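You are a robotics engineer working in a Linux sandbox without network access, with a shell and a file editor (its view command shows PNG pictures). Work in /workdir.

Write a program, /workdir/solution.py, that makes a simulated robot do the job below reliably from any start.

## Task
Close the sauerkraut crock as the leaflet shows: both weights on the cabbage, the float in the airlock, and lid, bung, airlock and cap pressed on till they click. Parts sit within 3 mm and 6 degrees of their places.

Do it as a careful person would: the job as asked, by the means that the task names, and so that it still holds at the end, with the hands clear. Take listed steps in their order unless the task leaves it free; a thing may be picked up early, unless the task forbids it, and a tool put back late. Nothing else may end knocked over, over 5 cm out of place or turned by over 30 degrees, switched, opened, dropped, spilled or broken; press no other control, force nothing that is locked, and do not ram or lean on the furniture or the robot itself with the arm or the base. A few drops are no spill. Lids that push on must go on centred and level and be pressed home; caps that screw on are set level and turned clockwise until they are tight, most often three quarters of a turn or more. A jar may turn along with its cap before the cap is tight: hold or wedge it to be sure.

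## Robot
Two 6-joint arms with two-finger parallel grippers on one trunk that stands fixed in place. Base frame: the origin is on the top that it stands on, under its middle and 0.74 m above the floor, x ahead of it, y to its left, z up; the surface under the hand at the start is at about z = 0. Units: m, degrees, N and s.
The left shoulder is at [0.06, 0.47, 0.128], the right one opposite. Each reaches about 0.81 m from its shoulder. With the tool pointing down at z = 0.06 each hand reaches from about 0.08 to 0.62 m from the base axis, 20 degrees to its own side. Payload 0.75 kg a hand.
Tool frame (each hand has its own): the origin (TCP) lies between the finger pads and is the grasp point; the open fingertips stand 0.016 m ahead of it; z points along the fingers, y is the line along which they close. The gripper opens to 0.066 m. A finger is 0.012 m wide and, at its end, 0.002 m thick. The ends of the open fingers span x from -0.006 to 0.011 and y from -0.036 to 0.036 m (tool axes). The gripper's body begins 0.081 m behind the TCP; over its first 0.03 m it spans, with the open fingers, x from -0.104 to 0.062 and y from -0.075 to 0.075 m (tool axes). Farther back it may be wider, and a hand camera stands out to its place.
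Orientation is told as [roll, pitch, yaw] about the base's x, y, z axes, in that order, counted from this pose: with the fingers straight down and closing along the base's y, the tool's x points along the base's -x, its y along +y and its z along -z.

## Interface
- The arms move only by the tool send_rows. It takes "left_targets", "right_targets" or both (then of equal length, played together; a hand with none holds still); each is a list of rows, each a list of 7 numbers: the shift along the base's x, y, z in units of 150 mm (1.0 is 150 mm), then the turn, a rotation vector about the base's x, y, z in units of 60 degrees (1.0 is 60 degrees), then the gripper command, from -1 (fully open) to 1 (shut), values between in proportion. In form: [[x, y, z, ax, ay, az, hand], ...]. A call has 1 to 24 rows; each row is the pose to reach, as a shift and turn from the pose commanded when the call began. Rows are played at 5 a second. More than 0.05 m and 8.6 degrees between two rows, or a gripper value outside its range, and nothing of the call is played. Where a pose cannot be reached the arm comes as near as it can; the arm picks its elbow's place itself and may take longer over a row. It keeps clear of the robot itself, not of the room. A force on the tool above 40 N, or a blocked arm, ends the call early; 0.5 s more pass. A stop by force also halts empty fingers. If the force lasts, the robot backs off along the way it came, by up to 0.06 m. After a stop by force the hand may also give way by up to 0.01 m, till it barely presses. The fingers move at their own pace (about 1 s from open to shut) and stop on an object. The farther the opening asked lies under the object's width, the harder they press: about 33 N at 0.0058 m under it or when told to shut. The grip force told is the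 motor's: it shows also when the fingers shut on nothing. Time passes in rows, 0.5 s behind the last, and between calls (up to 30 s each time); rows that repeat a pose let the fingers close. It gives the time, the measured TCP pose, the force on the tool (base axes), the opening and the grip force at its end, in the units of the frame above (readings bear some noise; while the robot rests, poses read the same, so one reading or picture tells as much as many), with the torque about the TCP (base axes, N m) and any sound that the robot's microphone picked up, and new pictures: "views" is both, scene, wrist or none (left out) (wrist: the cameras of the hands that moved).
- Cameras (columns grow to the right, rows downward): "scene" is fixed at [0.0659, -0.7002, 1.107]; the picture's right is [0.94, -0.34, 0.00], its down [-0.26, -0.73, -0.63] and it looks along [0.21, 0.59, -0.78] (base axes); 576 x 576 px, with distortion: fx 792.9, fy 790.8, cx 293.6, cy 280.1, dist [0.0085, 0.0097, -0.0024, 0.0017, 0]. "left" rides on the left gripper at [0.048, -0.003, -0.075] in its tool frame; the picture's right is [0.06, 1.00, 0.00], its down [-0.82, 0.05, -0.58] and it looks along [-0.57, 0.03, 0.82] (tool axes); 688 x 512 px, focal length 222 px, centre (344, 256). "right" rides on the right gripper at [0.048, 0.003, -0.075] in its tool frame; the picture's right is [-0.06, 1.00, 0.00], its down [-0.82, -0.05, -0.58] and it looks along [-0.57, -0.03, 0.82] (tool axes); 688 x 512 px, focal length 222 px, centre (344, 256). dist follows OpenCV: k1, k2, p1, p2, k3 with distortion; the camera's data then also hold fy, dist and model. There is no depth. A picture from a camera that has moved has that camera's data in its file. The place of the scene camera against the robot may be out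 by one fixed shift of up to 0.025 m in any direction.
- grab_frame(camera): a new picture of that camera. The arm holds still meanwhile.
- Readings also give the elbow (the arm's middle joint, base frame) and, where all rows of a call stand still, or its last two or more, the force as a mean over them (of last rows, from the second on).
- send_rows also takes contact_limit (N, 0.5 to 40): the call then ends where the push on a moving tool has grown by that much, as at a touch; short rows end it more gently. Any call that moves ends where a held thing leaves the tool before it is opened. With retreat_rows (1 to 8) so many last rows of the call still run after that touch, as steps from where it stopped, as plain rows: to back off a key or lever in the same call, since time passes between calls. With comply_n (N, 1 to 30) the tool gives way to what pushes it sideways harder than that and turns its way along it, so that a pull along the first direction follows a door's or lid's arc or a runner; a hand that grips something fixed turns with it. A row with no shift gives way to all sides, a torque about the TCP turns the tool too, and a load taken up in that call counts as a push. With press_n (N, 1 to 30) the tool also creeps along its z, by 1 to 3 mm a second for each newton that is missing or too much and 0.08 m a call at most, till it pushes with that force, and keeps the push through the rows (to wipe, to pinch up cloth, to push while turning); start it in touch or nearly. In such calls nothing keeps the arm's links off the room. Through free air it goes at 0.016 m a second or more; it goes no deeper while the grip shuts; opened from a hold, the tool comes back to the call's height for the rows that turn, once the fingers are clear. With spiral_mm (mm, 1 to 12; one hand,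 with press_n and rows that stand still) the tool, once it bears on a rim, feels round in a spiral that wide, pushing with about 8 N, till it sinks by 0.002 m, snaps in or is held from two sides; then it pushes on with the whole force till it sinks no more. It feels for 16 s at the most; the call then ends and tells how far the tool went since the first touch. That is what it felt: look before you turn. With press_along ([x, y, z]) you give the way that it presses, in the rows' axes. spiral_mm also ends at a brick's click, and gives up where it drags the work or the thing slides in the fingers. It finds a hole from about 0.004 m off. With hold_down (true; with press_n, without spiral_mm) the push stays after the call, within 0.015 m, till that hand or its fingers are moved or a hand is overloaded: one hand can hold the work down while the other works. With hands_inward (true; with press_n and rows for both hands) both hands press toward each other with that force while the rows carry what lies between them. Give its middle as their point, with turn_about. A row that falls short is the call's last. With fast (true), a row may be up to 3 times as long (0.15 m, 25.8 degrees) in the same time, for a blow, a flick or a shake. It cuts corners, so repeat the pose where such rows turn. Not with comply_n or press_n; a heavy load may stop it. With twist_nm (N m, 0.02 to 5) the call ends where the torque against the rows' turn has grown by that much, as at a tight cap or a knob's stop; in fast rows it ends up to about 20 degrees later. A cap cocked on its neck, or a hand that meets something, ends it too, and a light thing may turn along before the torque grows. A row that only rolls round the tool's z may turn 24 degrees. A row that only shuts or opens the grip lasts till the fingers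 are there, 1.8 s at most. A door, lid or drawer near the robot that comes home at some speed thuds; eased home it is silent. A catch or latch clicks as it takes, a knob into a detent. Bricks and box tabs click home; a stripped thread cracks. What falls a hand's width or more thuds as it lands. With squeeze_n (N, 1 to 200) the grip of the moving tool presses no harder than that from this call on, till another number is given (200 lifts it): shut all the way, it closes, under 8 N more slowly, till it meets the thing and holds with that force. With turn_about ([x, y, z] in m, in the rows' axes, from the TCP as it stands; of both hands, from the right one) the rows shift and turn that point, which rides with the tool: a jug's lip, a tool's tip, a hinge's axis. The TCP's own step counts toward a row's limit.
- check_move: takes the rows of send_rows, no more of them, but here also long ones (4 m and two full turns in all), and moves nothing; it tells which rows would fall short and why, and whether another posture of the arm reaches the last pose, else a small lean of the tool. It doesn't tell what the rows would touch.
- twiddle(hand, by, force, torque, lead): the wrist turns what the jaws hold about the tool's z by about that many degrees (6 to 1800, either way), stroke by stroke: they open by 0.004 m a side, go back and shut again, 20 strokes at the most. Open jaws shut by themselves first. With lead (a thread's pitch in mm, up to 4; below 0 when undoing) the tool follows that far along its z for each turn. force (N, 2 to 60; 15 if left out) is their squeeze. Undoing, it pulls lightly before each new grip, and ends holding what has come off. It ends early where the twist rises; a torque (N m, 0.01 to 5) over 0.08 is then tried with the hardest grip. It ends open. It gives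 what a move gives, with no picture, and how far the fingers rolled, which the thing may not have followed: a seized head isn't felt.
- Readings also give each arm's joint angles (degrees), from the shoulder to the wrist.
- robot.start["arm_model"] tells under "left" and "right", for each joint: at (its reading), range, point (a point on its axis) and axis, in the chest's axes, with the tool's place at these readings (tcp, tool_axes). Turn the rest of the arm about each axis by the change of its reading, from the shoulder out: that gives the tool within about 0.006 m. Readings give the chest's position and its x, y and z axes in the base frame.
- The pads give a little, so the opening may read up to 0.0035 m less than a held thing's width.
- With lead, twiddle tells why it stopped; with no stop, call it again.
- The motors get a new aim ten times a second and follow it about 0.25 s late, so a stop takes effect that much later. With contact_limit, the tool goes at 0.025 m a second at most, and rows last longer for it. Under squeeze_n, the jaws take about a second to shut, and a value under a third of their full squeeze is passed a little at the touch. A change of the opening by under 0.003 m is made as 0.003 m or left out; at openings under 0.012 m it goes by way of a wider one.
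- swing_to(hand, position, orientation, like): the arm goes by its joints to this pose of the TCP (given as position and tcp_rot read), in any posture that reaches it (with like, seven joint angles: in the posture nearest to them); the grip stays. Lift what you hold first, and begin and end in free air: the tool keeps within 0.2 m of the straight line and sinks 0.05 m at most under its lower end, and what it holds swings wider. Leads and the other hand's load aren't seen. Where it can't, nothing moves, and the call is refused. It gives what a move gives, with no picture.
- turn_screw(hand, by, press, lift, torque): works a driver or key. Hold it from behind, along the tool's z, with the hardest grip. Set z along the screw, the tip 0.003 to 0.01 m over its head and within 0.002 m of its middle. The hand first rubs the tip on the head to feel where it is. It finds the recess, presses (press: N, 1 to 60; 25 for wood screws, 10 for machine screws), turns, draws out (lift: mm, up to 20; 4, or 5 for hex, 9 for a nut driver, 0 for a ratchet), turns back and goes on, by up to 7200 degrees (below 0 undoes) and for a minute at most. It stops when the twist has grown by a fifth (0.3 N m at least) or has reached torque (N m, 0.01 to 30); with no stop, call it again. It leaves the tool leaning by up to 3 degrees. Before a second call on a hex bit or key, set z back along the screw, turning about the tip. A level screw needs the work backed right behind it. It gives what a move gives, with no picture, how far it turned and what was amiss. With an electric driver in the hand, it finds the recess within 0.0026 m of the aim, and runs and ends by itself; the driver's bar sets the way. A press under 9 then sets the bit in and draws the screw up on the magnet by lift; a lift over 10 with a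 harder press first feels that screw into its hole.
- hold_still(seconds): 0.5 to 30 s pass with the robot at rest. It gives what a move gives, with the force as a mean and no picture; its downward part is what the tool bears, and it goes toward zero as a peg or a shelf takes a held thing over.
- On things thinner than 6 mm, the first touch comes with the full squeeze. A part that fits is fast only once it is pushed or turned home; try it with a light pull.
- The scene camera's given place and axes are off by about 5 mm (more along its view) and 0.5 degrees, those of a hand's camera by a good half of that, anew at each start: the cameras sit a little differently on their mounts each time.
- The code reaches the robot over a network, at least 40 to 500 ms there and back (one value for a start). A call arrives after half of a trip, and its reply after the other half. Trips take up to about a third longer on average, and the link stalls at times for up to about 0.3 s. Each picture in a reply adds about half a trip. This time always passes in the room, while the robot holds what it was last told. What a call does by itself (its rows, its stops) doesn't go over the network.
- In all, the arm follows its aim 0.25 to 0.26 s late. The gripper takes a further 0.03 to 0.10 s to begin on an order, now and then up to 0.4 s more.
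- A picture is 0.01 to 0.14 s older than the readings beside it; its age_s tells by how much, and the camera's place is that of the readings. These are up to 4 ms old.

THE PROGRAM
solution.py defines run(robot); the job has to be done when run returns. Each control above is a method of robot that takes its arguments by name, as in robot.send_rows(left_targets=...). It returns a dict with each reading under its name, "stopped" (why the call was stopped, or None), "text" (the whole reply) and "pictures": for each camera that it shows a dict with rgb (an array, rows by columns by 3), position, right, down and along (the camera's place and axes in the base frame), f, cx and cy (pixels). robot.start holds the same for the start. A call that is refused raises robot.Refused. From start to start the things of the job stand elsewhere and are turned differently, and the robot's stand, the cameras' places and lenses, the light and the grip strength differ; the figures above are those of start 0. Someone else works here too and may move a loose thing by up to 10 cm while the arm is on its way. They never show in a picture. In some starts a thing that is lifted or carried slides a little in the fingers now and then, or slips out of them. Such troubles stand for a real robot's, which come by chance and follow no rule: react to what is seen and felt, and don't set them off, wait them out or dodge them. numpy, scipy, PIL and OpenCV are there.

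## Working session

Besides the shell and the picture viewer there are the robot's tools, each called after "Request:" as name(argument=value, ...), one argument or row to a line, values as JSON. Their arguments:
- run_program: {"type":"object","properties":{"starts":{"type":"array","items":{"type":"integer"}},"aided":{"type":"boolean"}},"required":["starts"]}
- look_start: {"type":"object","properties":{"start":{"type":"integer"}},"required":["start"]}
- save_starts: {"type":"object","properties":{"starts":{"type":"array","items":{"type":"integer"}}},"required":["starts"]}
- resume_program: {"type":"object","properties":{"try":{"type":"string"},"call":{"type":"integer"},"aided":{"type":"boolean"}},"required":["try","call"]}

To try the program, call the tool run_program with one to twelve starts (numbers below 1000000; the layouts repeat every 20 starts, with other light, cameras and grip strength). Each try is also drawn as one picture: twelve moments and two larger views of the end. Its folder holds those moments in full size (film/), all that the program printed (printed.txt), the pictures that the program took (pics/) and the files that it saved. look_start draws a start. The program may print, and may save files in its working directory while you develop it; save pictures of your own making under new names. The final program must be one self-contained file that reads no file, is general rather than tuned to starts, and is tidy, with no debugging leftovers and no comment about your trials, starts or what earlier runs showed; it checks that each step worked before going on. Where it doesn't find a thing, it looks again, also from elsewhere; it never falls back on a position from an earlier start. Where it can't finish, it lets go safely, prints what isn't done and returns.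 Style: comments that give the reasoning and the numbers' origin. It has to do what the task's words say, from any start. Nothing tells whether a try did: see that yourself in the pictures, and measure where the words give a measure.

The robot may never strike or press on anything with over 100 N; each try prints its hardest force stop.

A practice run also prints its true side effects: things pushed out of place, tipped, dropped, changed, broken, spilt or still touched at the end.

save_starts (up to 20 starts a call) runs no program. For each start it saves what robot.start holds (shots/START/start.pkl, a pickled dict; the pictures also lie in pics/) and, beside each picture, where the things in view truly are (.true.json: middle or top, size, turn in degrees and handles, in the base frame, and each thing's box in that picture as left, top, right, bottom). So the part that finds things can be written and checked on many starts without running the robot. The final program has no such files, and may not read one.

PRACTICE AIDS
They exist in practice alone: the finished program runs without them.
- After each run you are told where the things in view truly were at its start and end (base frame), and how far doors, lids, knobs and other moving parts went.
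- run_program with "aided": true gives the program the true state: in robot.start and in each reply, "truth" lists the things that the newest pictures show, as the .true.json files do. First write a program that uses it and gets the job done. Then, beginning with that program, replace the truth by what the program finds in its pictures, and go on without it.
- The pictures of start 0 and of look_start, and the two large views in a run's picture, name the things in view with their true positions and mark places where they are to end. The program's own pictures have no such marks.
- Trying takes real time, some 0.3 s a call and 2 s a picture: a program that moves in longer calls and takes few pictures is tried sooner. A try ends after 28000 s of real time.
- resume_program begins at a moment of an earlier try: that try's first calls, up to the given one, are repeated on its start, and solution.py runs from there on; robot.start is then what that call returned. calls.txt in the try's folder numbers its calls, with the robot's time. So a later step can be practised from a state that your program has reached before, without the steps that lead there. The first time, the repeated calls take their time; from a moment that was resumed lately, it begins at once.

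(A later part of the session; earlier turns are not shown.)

```bash
cd /workdir; ls -la . dev dev/src runs; cat dev/build.sh; cat dev/src/10_geometry.py
```

```text
.:
total 44
drwxr-xr-x  8 agent agent 4096 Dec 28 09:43 .
drwxr-xr-x 22 root  root  4096 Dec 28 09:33 ..
drwxr-xr-x  3 agent agent 4096 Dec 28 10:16 dev
drwxr-xr-x  2 agent agent 4096 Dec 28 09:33 pics
drwxr-xr-x  5 agent agent 4096 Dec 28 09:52 runs
drwxr-xr-x 22 agent agent 4096 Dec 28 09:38 shots
-rw-r--r--  1 agent agent 8252 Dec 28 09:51 solution.py
drwxr-xr-x  3 agent agent 4096 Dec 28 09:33 start0
drwxr-xr-x  2 agent agent 4096 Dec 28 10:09 tmp

dev:
total 132
drwxr-xr-x 3 agent agent  4096 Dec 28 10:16 .
drwxr-xr-x 8 agent agent  4096 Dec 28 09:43 ..
-rwxr-xr-x 1 agent agent   163 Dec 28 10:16 build.sh
-rw-r--r-- 1 agent agent   666 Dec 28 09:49 c1.py
-rw-r--r-- 1 agent agent  2649 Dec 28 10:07 c2.py
-rw-r--r-- 1 agent agent  2362 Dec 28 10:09 c3.py
-rw-r--r-- 1 agent agent  1422 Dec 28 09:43 e1.py
-rw-r--r-- 1 agent agent  2387 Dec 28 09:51 e2.py
-rw-r--r-- 1 agent agent  8405 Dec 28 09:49 eng.py
-rw-r--r-- 1 agent agent  2378 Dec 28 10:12 f1.py
-rw-r--r-- 1 agent agent  2425 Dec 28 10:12 f2.py
-rw-r--r-- 1 agent agent   920 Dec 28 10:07 h1.py
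-rw-r--r-- 1 agent agent  3601 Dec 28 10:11 k1.py
-rw-r--r-- 1 agent agent  1823 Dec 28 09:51 kin.py
-rw-r--r-- 1 agent agent  1312 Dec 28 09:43 kin0.py
-rw-r--r-- 1 agent agent  1015 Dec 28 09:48 mont.py
-rw-r--r-- 1 agent agent   766 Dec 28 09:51 s1.py
-rw-r--r-- 1 agent agent   782 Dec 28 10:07 s2.py
-rw-r--r-- 1 agent agent 27460 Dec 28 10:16 sol.py
drwxr-xr-x 2 agent agent  4096 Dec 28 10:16 src
-rw-r--r-- 1 agent agent   843 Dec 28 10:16 t1.py
-rw-r--r-- 1 agent agent  2719 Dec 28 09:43 xlib.py
-rw-r--r-- 1 agent agent  3146 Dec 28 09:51 xlib2.py
-rw-r--r-- 1 agent agent  1372 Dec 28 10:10 z1.py
-rw-r--r-- 1 agent agent  2425 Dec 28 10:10 z2.py

dev/src:
total 40
drwxr-xr-x 2 agent agent  4096 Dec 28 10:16 .
drwxr-xr-x 3 agent agent  4096 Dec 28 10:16 ..
-rw-r--r-- 1 agent agent  7871 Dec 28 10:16 10_geometry.py
-rw-r--r-- 1 agent agent  6778 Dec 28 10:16 20_shapes.py
-rw-r--r-- 1 agent agent 12811 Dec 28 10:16 30_vision.py

runs:
total 20
drwxr-xr-x 5 agent agent 4096 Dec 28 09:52 .
drwxr-xr-x 8 agent agent 4096 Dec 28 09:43 ..
drwxr-xr-x 3 agent agent 4096 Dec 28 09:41 002_start14
drwxr-xr-x 4 agent agent 4096 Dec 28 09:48 003_start13
drwxr-xr-x 4 agent agent 4096 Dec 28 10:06 004_start4
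#!/bin/bash
cd /workdir/dev; cat src/*.py > sol.py
if [ "$1" = final ]; then cp sol.py ../solution.py; elif [ -n "$1" ]; then cat sol.py "$@" > ../solution.py; fi
import itertools
from collections import namedtuple

import cv2
import numpy as np
from scipy import ndimage
from scipy.spatial.transform import Rotation

# ---------------------------------------------------------------------------
# Poses: 4x4 matrices, in metres and radians.  Most helpers take whole arrays.
# ---------------------------------------------------------------------------
MM = 0.001
DEG = np.pi / 180
X, Y, Z = np.eye(3)
inv = np.linalg.inv
norm = np.linalg.norm


def shift(offset):
    offset = np.asarray(offset, float)
    pose = np.broadcast_to(np.eye(4), offset.shape[:-1] + (4, 4)).copy()
    pose[..., :3, 3] = offset
    return pose


def turn(axis, angle):
    """Rotation about the x, y or z axis (0, 1, 2)."""
    angle = np.asarray(angle, float)
    pose = shift(np.zeros(angle.shape + (3,)))
    i, j = (axis + 1) % 3, (axis + 2) % 3
    pose[..., i, i] = pose[..., j, j] = np.cos(angle)
    pose[..., j, i] = np.sin(angle)
    pose[..., i, j] = -np.sin(angle)
    return pose


def from_twist(twist):
    """Pose from six numbers: a shift and a rotation vector."""
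    pose = shift(twist[..., :3])
    pose[..., :3, :3] = Rotation.from_rotvec(twist[..., 3:]).as_matrix()
    return pose


def to_twist(pose):
    return np.concatenate([pose[..., :3, 3], Rotation.from_matrix(pose[..., :3, :3]).as_rotvec()], -1)


def between(start, end):
    """Shift and turn from one pose to another, both along the base's axes."""
    step = shift(end[..., :3, 3] - start[..., :3, 3])
    step[..., :3, :3] = end[..., :3, :3] @ np.swapaxes(start[..., :3, :3], -1, -2)
    return to_twist(step)


def nudged(pose, twist):
    """The pose shifted and turned about its own origin, along the base's axes."""
    result = shift(pose[..., :3, 3] + twist[..., :3])
    result[..., :3, :3] = Rotation.from_rotvec(twist[..., 3:]).as_matrix() @ pose[..., :3, :3]
    return result


def carry(pose, points):
    return np.asarray(points) @ np.swapaxes(pose[..., :3, :3], -1, -2) + (
        pose[..., None, :3, 3] if pose.ndim > 2 else pose[:3, 3])


def raised(pose, height):
    return shift(Z * height) @ pose


def axes_pose(axes, position):
    """Pose from rounded axes (columns), made square again."""
    u, _, vt = np.linalg.svd(axes)
    pose = shift(position)
    pose[:3, :3] = u @ vt
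    return pose


def lean_of(pose):
    """Angle between a pose's z axis and the vertical."""
    return np.arccos(np.clip(pose[..., 2, 2], -1, 1))


def wrapped(angle):
    return (angle + np.pi) % (2 * np.pi) - np.pi


# ---------------------------------------------------------------------------
# The arms.  Link lengths are those of robot.start["arm_model"] turned back to
# zero readings, where the arm points straight up.  Here q holds the six moving
# joints, with signs chosen so that both arms obey the same formulas.
# ---------------------------------------------------------------------------
SIDES = ("left", "right")
SHOULDER = {"left": np.array([0.06, 0.47, 0.128]), "right": np.array([0.06, -0.47, 0.128])}
UPPER_ARM = np.array([0.0595, 0.0, 0.3])
FOREARM = 0.3
HAND_LENGTH = 0.1998
FULL_REACH = norm(UPPER_ARM) + FOREARM
# The joint ranges less a few degrees for sag and zero errors; the wrist's pitch
# also stays off 0, where the two roll joints line up.
Q_LOW = np.array([-168, -60, 5, -168, 14, -168]) * DEG
Q_HIGH = np.array([168, 68, 170, 168, 122, 168]) * DEG
TOOL_DOWN = turn(1, np.pi)
# The hand cameras in the tool frame, as the interface gives them (right, down, along).
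CAMERA_MOUNT = {
    "left": axes_pose([[0.0601, -0.8166, -0.574], [0.9982, 0.0492, 0.0345], [0, -0.575, 0.8181]],
                      [0.0476, -0.0029, -0.0751]),
    "right": axes_pose([[-0.0601, -0.8166, -0.574], [0.9982, -0.0492, -0.0345], [0, -0.575, 0.8181]],
                       [0.0476, 0.0029, -0.0751])}


def links(side, q):
    """The frame after each of the six joints."""
    q = np.moveaxis(np.asarray(q), -1, 0)
    frames = [shift(SHOULDER[side]) @ turn(2, q[0])]
    frames.append(frames[-1] @ turn(1, q[1]))
    frames.append(frames[-1] @ shift(UPPER_ARM) @ turn(1, q[2]))
    frames.append(frames[-1] @ shift(Z * FOREARM) @ turn(2, q[3]))
    frames.append(frames[-1] @ turn(1, q[4]))
    frames.append(frames[-1] @ turn(2, q[5]))
    return frames


def forward(side, q):
    return links(side, q)[-1] @ shift(Z * HAND_LENGTH)


def jacobian(side, q, point):
    """Shift of a point on the hand, and the hand's turn, for each joint (..., 6, 6)."""
    columns = []
    for frame, k in zip(links(side, q), (2, 1, 1, 2, 1, 2)):
        axis = frame[..., :3, k]
        columns.append(np.concatenate([np.cross(axis, point - frame[..., :3, 3]), axis], -1))
    return np.stack(columns, -1)


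def inverse(side, tool):
    """Elbow-up joint angles for tool poses, and how far the wrist is from the shoulder."""
    wrist = tool[..., :3, 3] - HAND_LENGTH * tool[..., :3, 2] - SHOULDER[side]
    span = norm(wrist, axis=-1)
    upper, bend = norm(UPPER_ARM), np.arctan2(UPPER_ARM[0], UPPER_ARM[2])
    at_shoulder = np.arccos(np.clip((upper**2 + span**2 - FOREARM**2) / (2 * upper * span), -1, 1))
    at_elbow = np.arccos(np.clip((upper**2 + FOREARM**2 - span**2) / (2 * upper * FOREARM), -1, 1))
    waist = np.arctan2(wrist[..., 1], wrist[..., 0])
    shoulder = np.arccos(wrist[..., 2] / span) - at_shoulder - bend
    elbow = np.pi - at_elbow + bend
    rest = turn(1, -shoulder - elbow) @ turn(2, -waist) @ tool
    return np.stack([waist, shoulder, elbow, np.arctan2(rest[..., 1, 2], rest[..., 0, 2]), lean_of(rest),
                     np.arctan2(rest[..., 2, 1], -rest[..., 2, 0])], -1), span


def aimed(position, heading, lean):
    """Tool pose with level jaws; it leans towards the heading, with the camera on the low side."""
    return shift(position) @ turn(2, heading) @ turn(1, -np.asarray(lean)) @ TOOL_DOWN


# The fingers, measured in the hand cameras' pictures.  Their ends are 11 mm wide
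# and toe in, so they bear on a thing just behind the tips, a little off the TCP.
FINGER_TIP = 0.0162
FINGER_MIDDLE = np.array([0.0037, -0.001, 0.0])
OPEN_GAP = 0.066


def on_fingers(points, gap):
    """Points given as (x, outwards from the pad, z, ...), placed on both fingers."""
    both = []
    for sign in (-1, 1):
        placed = np.array(points, float)
        placed[:, 1] = sign * (placed[:, 1] + gap / 2) + FINGER_MIDDLE[1]
        both.append(placed)
    return both


def hand_balls(gap):
    """Balls (x, y, z, radius) that fill the hand, in the tool frame; the first four are the tips."""
    tips = on_fingers([(0.0005, 0.002, 0.0137, 0.0025), (0.007, 0.002, 0.0137, 0.0025)], gap)
    fingers = on_fingers([(-0.002, 0.005, 0.002, 0.005), (0.008, 0.005, 0.002, 0.005),
                          (-0.005, 0.009, -0.014, 0.008), (0.009, 0.009, -0.014, 0.008),
                          (-0.01, 0.014, -0.035, 0.011), (0.013, 0.014, -0.035, 0.011),
                          (-0.016, 0.017, -0.06, 0.015), (0.018, 0.017, -0.06, 0.015)], gap)
    rail = [(x, y, -0.097, 0.021) for x in (-0.015, 0.015) for y in (-0.06, -0.03, 0, 0.03, 0.06)]
    cameras = [(0.053, 0, -0.089, 0.014), (-0.052, 0, -0.13, 0.018)]
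    cameras += [(-0.084, y, -0.122, 0.025) for y in (-0.008, 0.008)]
    wrist = [(0, 0, -0.135, 0.032), (0, 0, -0.17, 0.036), (0, 0, -0.205, 0.042)]
    return np.vstack(tips + fingers + [rail, cameras, wrist])


def arm_balls(side, q, gap):
    """Centres and radii of the balls that fill the hand, the forearm and the elbow."""
    frames = links(side, q)
    hand = hand_balls(gap)
    forearm = np.outer(np.linspace(0, 0.25, 6), Z)
    centres = [carry(frames[-1] @ shift(Z * HAND_LENGTH), hand[:, :3]), carry(frames[2], forearm),
               carry(frames[1], [[0, 0, 0.29], [0, 0, 0.2]])]
    return np.concatenate(centres, -2), np.r_[hand[:, 3], 0.055, 0.04, 0.03, 0.03, 0.035, 0.04, 0.05, 0.035]
```

```bash
cd /workdir; cat dev/src/20_shapes.py; cat dev/src/30_vision.py
```

```text
# ---------------------------------------------------------------------------
# The parts.  All sizes are in mm, measured by fitting these models to
# hand-camera pictures.  A part's frame has z up as it sits on the crock, with
# the origin under its axis.
# ---------------------------------------------------------------------------
def arc(radius, height, start=0.0, end=2 * np.pi):
    """Points along a level circle, and the step from each to the next."""
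    count = int((end - start) / (2 * np.pi) * (24 + 900 * radius))
    step = (end - start) / count
    angle = start + (np.arange(count) + 0.5) * step
    points = np.c_[radius * np.cos(angle), radius * np.sin(angle), np.full(count, height)]
    return points, np.cross(Z, points) * step


def segment(start, end):
    """Points about 3 mm apart along a line, and the step from each to the next."""
    start, end = np.asarray(start, float), np.asarray(end, float)
    count = 2 + int(norm(end - start) / (3 * MM))
    step = (end - start) / count
    return start + (np.arange(count)[:, None] + 0.5) * step, np.tile(step, (count, 1))


def joined(curves):
    return tuple(np.vstack(each) for each in zip(*curves))


def box_distance(*beyond):
    """Signed distance to a box, from how far a point lies beyond it along each axis."""
    outside = np.sqrt(sum(np.maximum(each, 0) ** 2 for each in beyond))
    return outside + np.minimum(np.maximum.reduce(beyond), 0)


class Turned:
    """A round part, made of tubes (inner radius, outer radius, bottom, top).

    rings are its circular edges (radius, height), barrels the walls whose
    outline shows (radius, bottom, top)."""
    round = True

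    def __init__(self, name, colour, tubes, rings, barrels):
        self.name, self.colour = name, colour
        self.tubes = np.array(tubes, float) * MM
        self.rings = [arc(radius * MM, height * MM) for radius, height in rings]
        self.barrels = np.array(barrels, float) * MM
        self.pieces = [np.vstack([arc(outer, low)[0], arc(outer, high)[0]]) for _, outer, low, high in self.tubes]
        self.radius, self.height = self.tubes[:, 1].max(), self.tubes[:, 3].max()
        self.middle = Z * self.height / 2

    def edges(self, eye):
        curves = list(self.rings)
        for radius, low, high in self.barrels:
            spread = np.arccos(min(1.0, radius / max(norm(eye[:2]), MM)))
            for angle in np.arctan2(eye[1], eye[0]) + np.array([-spread, spread]):
                foot = radius * np.array([np.cos(angle), np.sin(angle), 0])
                curves.append(segment(foot + Z * low, foot + Z * high))
        return joined(curves)

    def distance(self, points):
        r, z = np.hypot(points[..., 0], points[..., 1]), points[..., 2]
        return np.minimum.reduce([
            box_distance(np.maximum(r - outer, inner - r) if inner else r - outer, np.maximum(z - high, low - z))
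            for inner, outer, low, high in self.tubes])


class HalfDisc:
    """A weight: half a disc on the +y side of its frame, with a bar along x to hold it by."""
    name, colour, round = "weight", "clay", False
    radius, flat, thickness, height = 61.4 * MM, 1.7 * MM, 15 * MM, 30.6 * MM
    bar_length, bar_width, bar_y = 46 * MM, 12 * MM, 26.3 * MM
    middle = np.array([0, bar_y, thickness / 2])

    def __init__(self):
        cut = np.arcsin(self.flat / self.radius)
        ends = np.array([[-1, 0, 0], [1, 0, 0]]) * self.radius + Y * self.flat
        disc = []
        for height in (0, self.thickness):
            disc += [arc(self.radius, height, cut, np.pi - cut), segment(*(ends + Z * height))]
        corners = np.array([[-1, -1, 0], [1, -1, 0], [1, 1, 0], [-1, 1, 0]]) / 2
        corners = corners * [self.bar_length, self.bar_width, 0] + [0, self.bar_y, self.height]
        bar = [segment(corners[i - 1], corners[i]) for i in range(4)]
        self.curves = joined(disc + bar)
        self.pieces = [joined(disc)[0], np.vstack([corners, corners - Z * (self.height - self.thickness)])]

    def edges(self, eye):
        return self.curves

    def distance(self, points):
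        x, y, z = np.moveaxis(points, -1, 0)
        disc = box_distance(np.hypot(x, y) - self.radius, self.flat - y, np.maximum(z - self.thickness, -z))
        bar = box_distance(abs(x) - self.bar_length / 2, abs(y - self.bar_y) - self.bar_width / 2,
                           np.maximum(z - self.height, -z))
        return np.minimum(disc, bar)


class Fingers:
    """The straight edges of the open fingers, in the tool frame."""
    LINES = [(-0.0027, 0.0003, 0.012), (-0.02, 0.0051, -0.035),
             (0.0098, 0.0022, 0.012), (0.0153, 0.0143, -0.015),
             (-0.001, 0.0, FINGER_TIP), (0.0085, 0.0, FINGER_TIP)]

    def __init__(self, gap):
        self.curves = joined([segment(*ends) for finger in on_fingers(self.LINES, gap)
                              for ends in finger.reshape(-1, 2, 3)])

    def edges(self, eye):
        return self.curves


RIM, CABBAGE = 135 * MM, 98 * MM
CROCK = Turned("crock", "green", tubes=[(64, 78, 124.6, 135), (64, 74, 8, 130), (0, 74, 8, 98), (0, 71, 0, 20)],
               rings=[(78, 135.1), (63.9, 135.1), (78, 124.6), (64, 98), (74.1, 112.8), (74.1, 108.2), (74.1, 8)],
               barrels=[(74.1, 25, 100)])
WEIGHT = HalfDisc()
LID = Turned("lid", "wood", tubes=[(14, 78, 8, 20), (14, 23, 10, 36), (14, 63, 0, 18)],
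             rings=[(78, 20.1), (78, 8), (23, 36), (14, 36.1), (23, 20.1)], barrels=[(23, 22, 35)])
BUNG = Turned("bung", "black", tubes=[(6, 18, 14, 26), (6, 12.5, 0, 24)],
              rings=[(17.5, 25.8), (17.9, 14.2), (6, 26), (12.2, 0.3)], barrels=[(17.9, 15, 25)])
CUP = Turned("airlock", "pale", tubes=[(15.7, 18.5, 22, 77), (0, 18.5, 22, 25), (0, 5, 0, 24)],
             rings=[(18.5, 77), (18.5, 22.1)], barrels=[(18.5, 24, 75), (4.9, 4, 20)])
FLOAT = Turned("float", "amber", tubes=[(0, 11.4, 0, 36)],
               rings=[(11.3, 35.2), (11.3, 0.3)], barrels=[(11.4, 2, 34)])
CAP = Turned("cap", "red", tubes=[(0, 21.8, 0, 16)],
             rings=[(21.7, 15.2), (21.8, 0.4)], barrels=[(21.8, 2, 14)])
LOOSE = (WEIGHT, LID, BUNG, CUP, FLOAT, CAP)


def resting(shape, tipped):
    """The part on the table, its middle over the origin, tipped about y by this angle."""
    pose = turn(1, tipped) @ shift(-shape.middle)
    return raised(pose, -carry(pose, np.vstack(shape.pieces))[:, 2].min())


# How each part can lie.  The first way is the usual one; the others follow a fall.
UPRIGHT, LYING, UPSIDE_DOWN = 0.0, np.pi / 2, np.pi
RESTS = {shape: [resting(shape, angle) for angle in angles] for shape, angles in {
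    CROCK: [UPRIGHT], WEIGHT: [UPRIGHT], LID: [UPRIGHT], BUNG: [UPRIGHT, UPSIDE_DOWN, LYING],
    CUP: [LYING, UPSIDE_DOWN], FLOAT: [UPRIGHT, LYING], CAP: [UPRIGHT]}.items()}


# ---------------------------------------------------------------------------
# Seeing.  Colour proposes a part; its model's edges, fitted to the picture,
# tell whether it is one and where it is, to a fraction of a pixel.
# ---------------------------------------------------------------------------
# Colours as ranges of log(R/G), log(G/B) and log brightness, each less the
# table's, which takes out the camera's colour cast and exposure.
COLOURS = {"table": ((-0.04, 0.045), (-0.055, 0.06), (-0.75, 0.45)),
           "green": ((-0.25, -0.055), (0.0, 0.5), (-0.7, 1)),
           "wood": ((0.055, 0.17), (0.07, 0.45), (-0.6, 1)),
           "clay": ((0.17, 0.46), (-0.05, 0.42), (-1.6, 0.3)),
           "amber": ((0.05, 0.5), (0.5, 4), (-1.5, 1)),
           "red": ((0.42, 3), (-0.5, 0.45), (-2, 0.5)),
           "black": ((-0.3, 0.1), (-0.5, 0.1), (-4, -0.62)),
           "pale": ((-0.4, -0.04), (-0.6, -0.07), (-0.45, 1.5))}
# The outline of a finger and its carriage, as (x, outwards from the pad, z).
FINGER_HULL = [(-0.002, 0, 0.0165), (0.0098, 0, 0.0165), (0.0155, 0.0145, -0.015), (-0.029, 0.007, -0.06),
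               (0.031, 0.006, -0.057), (0.031, 0.027, -0.055), (-0.025, 0.007, -0.082), (-0.025, 0.03, -0.082),
               (0.02, 0.007, -0.074), (0.02, 0.03, -0.074)]

Fit = namedtuple("Fit", "pose information support seen")


class View:
    """One picture of a hand camera.  pose is the camera's, by the latest calibration."""

    def __init__(self, side, picture, gap):
        self.side, self.gap = side, gap
        self.rgb = np.asarray(picture["rgb"])
        self.focal = picture["f"]
        self.centre = np.array([picture["cx"], picture["cy"]]) - 0.5
        self.size = np.array(self.rgb.shape[1::-1])
        self.pose = axes_pose(np.array([picture[key] for key in ("right", "down", "along")]).T, picture["position"])
        self.read_tool = self.pose @ inv(CAMERA_MOUNT[side])
        self.q = inverse(side, self.read_tool)[0]
        self.tool = self.read_tool
        self.image = self.rgb.astype(np.float32)
        self.tint = np.zeros(3, np.float32)
        logs = np.log(cv2.GaussianBlur(self.image, (0, 0), 1.0) + 4)
        self.shades = np.dstack([logs[..., 0] - logs[..., 1], logs[..., 1] - logs[..., 2], logs.mean(2)])
        self.masked = np.zeros(self.rgb.shape[:2], bool)

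    def mask_fingers(self):
        mask = self.silhouette(on_fingers(FINGER_HULL, self.gap), self.tool)
        mask[-50:] = True  # the rail that the fingers run on
        self.masked = cv2.dilate(mask.astype(np.uint8), np.ones((7, 7))) > 0

    def project(self, points, pose=np.eye(4)):
        """Pixels and depths of points given in the frame at this pose."""
        local = carry(inv(self.pose) @ pose, points)
        return local[..., :2] / np.maximum(local[..., 2:], 2 * MM) * self.focal + self.centre, local[..., 2]

    def rays(self, pixels):
        flat = (np.asarray(pixels, float) - self.centre) / self.focal
        return np.concatenate([flat, np.ones(flat.shape[:-1] + (1,))], -1) @ self.pose[:3, :3].T

    def on_level(self, pixels, height):
        """Where the rays through these pixels meet a level plane (far off, if they don't)."""
        rays = self.rays(pixels)
        return self.pose[:3, 3] + rays * ((height - self.pose[2, 3]) / np.minimum(rays[..., 2:], -0.02))

    def sample(self, layer, pixels, outside):
        """Values of a picture-sized array at these pixels."""
        index = np.rint(pixels).astype(int)
        inside = ((index >= 3) & (index < self.size - 3)).all(-1)
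        index = np.clip(index, 0, self.size - 1)
        return np.where(inside, layer[index[..., 1], index[..., 0]], outside)

    def coloured(self, colour):
        low, high = np.array(COLOURS[colour]).T + self.tint
        return (cv2.inRange(self.shades, low, high) > 0) & ~self.masked

    def silhouette(self, pieces, pose):
        mask = np.zeros(self.rgb.shape[:2], np.uint8)
        for piece in pieces:
            pixels, depth = self.project(piece, pose)
            if (depth > 0).sum() > 2:
                corners = np.rint(np.clip(pixels[depth > 0], -4000, 4000) * 8).astype(np.int32)
                cv2.fillConvexPoly(mask, cv2.convexHull(corners), 1, shift=3)
        return mask > 0

    def hidden(self, points, things):
        """Which of these points lie behind one of the things, given as (shape, pose)."""
        rays = self.pose[:3, 3] - points
        length = norm(rays, axis=1, keepdims=True)
        steps = np.r_[np.arange(0.7, 10, 1.0), np.arange(10, 330, 3.0)] * MM
        samples = points[:, None] + (rays / length)[:, None] * np.minimum(steps, length)[..., None]
        hidden = np.zeros(len(points), bool)
        for shape, pose in things:
            local = carry(inv(pose), samples)
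            near = (abs(local - shape.middle) < max(shape.radius, shape.height / 2) + 2 * MM).all(-1)
            hidden[np.nonzero(near)[0][shape.distance(local[near]) < -0.35 * MM]] = True
        return hidden

    def visible_edges(self, shape, pose, others):
        """Model points in sight, their pixels and their steps along the edge in pixels."""
        points, steps = shape.edges(carry(inv(pose), self.pose[:3, 3]))
        pixels, depth = self.project(points, pose)
        keep = (depth > 0.02) & ~self.sample(self.masked, pixels, True)
        if others is not None:
            keep[keep] = ~self.hidden(carry(pose, points[keep]), [(shape, pose), *others])
        along = self.project(points + steps * 0.01, pose)[0] - pixels
        return points[keep], pixels[keep], along[keep] * 100

    def profiles(self, pixels, tangents, reach):
        """Offsets across each edge, half a pixel apart, and the colour contrast at each."""
        normals = tangents[:, ::-1] * [-1, 1]
        offsets = np.arange(-reach - 3, reach + 3.1, 0.5)
        total = 0
        for along in (-1, 0, 1):
            at = (pixels + along * tangents)[:, None] + offsets[:, None] * normals[:, None]
            total = total + cv2.remap(self.image, at.astype(np.float32), None, cv2.INTER_LINEAR,
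                                      borderMode=cv2.BORDER_REPLICATE)
        return offsets, norm(ndimage.gaussian_filter1d(total / 3, 1.2, axis=1, order=1), axis=2) * 2

    def nearest_edges(self, pixels, tangents, reach):
        """Offset to the best edge across each model point, and whether it stands out of the grain."""
        offsets, contrast = self.profiles(pixels, tangents, reach)
        middle = contrast[:, 1:-1]
        peak = (middle >= contrast[:, 2:]) & (middle > contrast[:, :-2]) & (abs(offsets[1:-1]) <= reach)
        merit = np.minimum(middle, 25) * peak * np.exp(-0.5 * (offsets[1:-1] / (0.6 * reach)) ** 2)
        best, rows = merit.argmax(1) + 1, np.arange(len(pixels))
        before, top, after = (contrast[rows, best + k] for k in (-1, 0, 1))
        vertex = 0.25 * (before - after) / np.minimum(before - 2 * top + after, -1e-6)
        return offsets[best] + np.clip(vertex, -0.5, 0.5), (top > 5) & peak[rows, best - 1]

    def best_slide(self, pixels, tangents, reach):
        """The shift of the whole model that lays it on the most contrast, as offsets across its edges."""
        offsets, contrast = self.profiles(pixels, tangents, reach)
        contrast = ndimage.gaussian_filter1d(np.minimum(contrast, 15), 1.5, axis=1)
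        grid = np.arange(-reach, reach + 0.1, 1.0)
        slides = np.stack(np.meshgrid(grid, grid), -1).reshape(-1, 2)
        slides = slides[norm(slides, axis=1) <= reach]
        across = slides @ (tangents[:, ::-1] * [-1, 1]).T
        merit = contrast[np.arange(len(pixels)), np.rint((across - offsets[0]) * 2).astype(int)].mean(1)
        return across[(merit * (1 - 0.15 * (norm(slides, axis=1) / reach) ** 2)).argmax()]


def belief(pose, frame, shifts, turns):
    """Information matrix, in the part's frame, for these spreads along the axes of another frame."""
    local = inv(frame) @ pose
    change = np.kron(np.eye(2), local[:3, :3])
    change[:3, 3:] = np.cross(local[:3, 3], local[:3, :3].T).T
    return change.T @ np.diag(1 / np.r_[np.ones(3) * shifts, np.ones(3) * turns] ** 2) @ change


def fit(view, shape, guess, prior, others=(), slide=0):
    """The pose near the guess at which the shape's edges lie on the picture's; None if out of sight.

    slide is how many pixels the guess may be off.  others are the things that may hide the shape."""
    pose = guess
    for reach in ([slide] if slide else []) + [5, 3.5, 2.5, 2]:
        points, pixels, steps = view.visible_edges(shape, pose, others)
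        if len(points) < 12:
            return None
        spacing = norm(steps, axis=1) + 1e-9
        tangents = steps / spacing[:, None]
        if slide:
            offsets, found = view.best_slide(pixels, tangents, int(reach)), np.ones(len(points), bool)
            slide, reach = 0, 1000
        else:
            offsets, found = view.nearest_edges(pixels, tangents, reach)
        normals = tangents[:, ::-1] * [-1, 1]
        targets = pixels + offsets[:, None] * normals
        # An edge is placed to about 0.4 px; points under 3 px apart share that error.
        share = np.minimum(spacing / 3, 1)
        for _ in range(3):
            pixels, depth = view.project(points, pose)
            misses = ((pixels - targets) * normals).sum(1)
            pull = np.c_[normals * view.focal, -(normals * (pixels - view.centre)).sum(1)] / depth[:, None]
            pull = pull @ view.pose[:3, :3].T @ pose[:3, :3]
            rows = np.c_[pull, np.cross(points, pull)]
            weights = found * share / 0.4**2 / (1 + (misses / (reach / 4)) ** 2)
            information = rows.T @ (rows * weights[:, None])
            gradient = rows.T @ (weights * misses) + prior @ to_twist(inv(guess) @ pose)
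            pose = pose @ from_twist(-np.linalg.solve(information + prior, gradient))
    return Fit(pose, information, np.average(found & (abs(misses) < 1), weights=share), share.sum())


def painted(view, shape, pose):
    """Where a part's own colour should show.  For the crock that is the cabbage seen through its mouth."""
    if shape is CROCK:
        mouth, cabbage = (view.silhouette([arc(64 * MM, height)[0]], pose) for height in (RIM, CABBAGE))
        return mouth & cabbage & ~view.masked
    return view.silhouette(shape.pieces, pose) & ~view.masked


def overlap(first, second):
    return np.count_nonzero(first & second) / max(np.count_nonzero(first | second), 1)


def on_table(points):
    """Within the arms' reach and ahead of the robot."""
    return (points[..., 0] > -0.02) & (points[..., 0] < 0.85) & (abs(points[..., 1]) < 0.66)


def detect(view, shape, rests, others, slack):
    """The parts of this shape that the picture shows, as (merit, rest, Fit), the best first.

    slack is how far the camera may be from its calibrated pose, as (shift, turn)."""
    mask = cv2.morphologyEx(view.coloured(shape.colour).astype(np.uint8), cv2.MORPH_CLOSE, np.ones((3, 3)))
    count, labels, stats, centroids = cv2.connectedComponentsWithStats(mask)
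    finds = []
    for label in np.flatnonzero(stats[1:, cv2.CC_STAT_AREA] > 50) + 1:
        blob = ndimage.binary_fill_holes(labels == label) if shape in (LID, CUP, BUNG) else labels == label
        tries = []
        for rest in rests:
            height = (RIM + CABBAGE) / 2 if shape is CROCK else carry(rest, shape.middle)[2]
            place = view.on_level(centroids[label], height) * [1, 1, 0]
            if not on_table(place) or norm(place - view.pose[:3, 3]) > 0.62:
                continue
            if not 0.3 < blob.sum() / max(painted(view, shape, shift(place) @ rest).sum(), 1) < 2:
                continue
            yaws = [0] if shape.round and abs(rest[2, 2]) > 0.99 else np.arange(0, 360, 12) * DEG
            poses = shift(place) @ turn(2, yaws) @ rest
            merits = np.array([overlap(blob, painted(view, shape, pose)) for pose in poses])
            # The best turn and its opposite: an outline hardly tells them apart.
            tries += [(rest, poses[(merits.argmax() + k) % len(yaws)]) for k in {0, len(yaws) // 2}
                      if merits.max() > 0.4]
        results = []
        for rest, guess in tries:
            prior = belief(guess, shift(carry(guess, shape.middle)), (0.03, 0.03, slack[0]), (slack[1], slack[1], 0.3))
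            result = fit(view, shape, guess, prior, others, slide=4 + 0.2 * np.sqrt(blob.sum()))
            if result and result.seen > 12:
                match = overlap(blob, painted(view, shape, result.pose))
                if match > 0.62 and result.support > 0.5:
                    results.append((match + result.support, rest, result))
        if results:
            finds.append(max(results, key=lambda each: each[0]))
    return sorted(finds, key=lambda each: -each[0])
```

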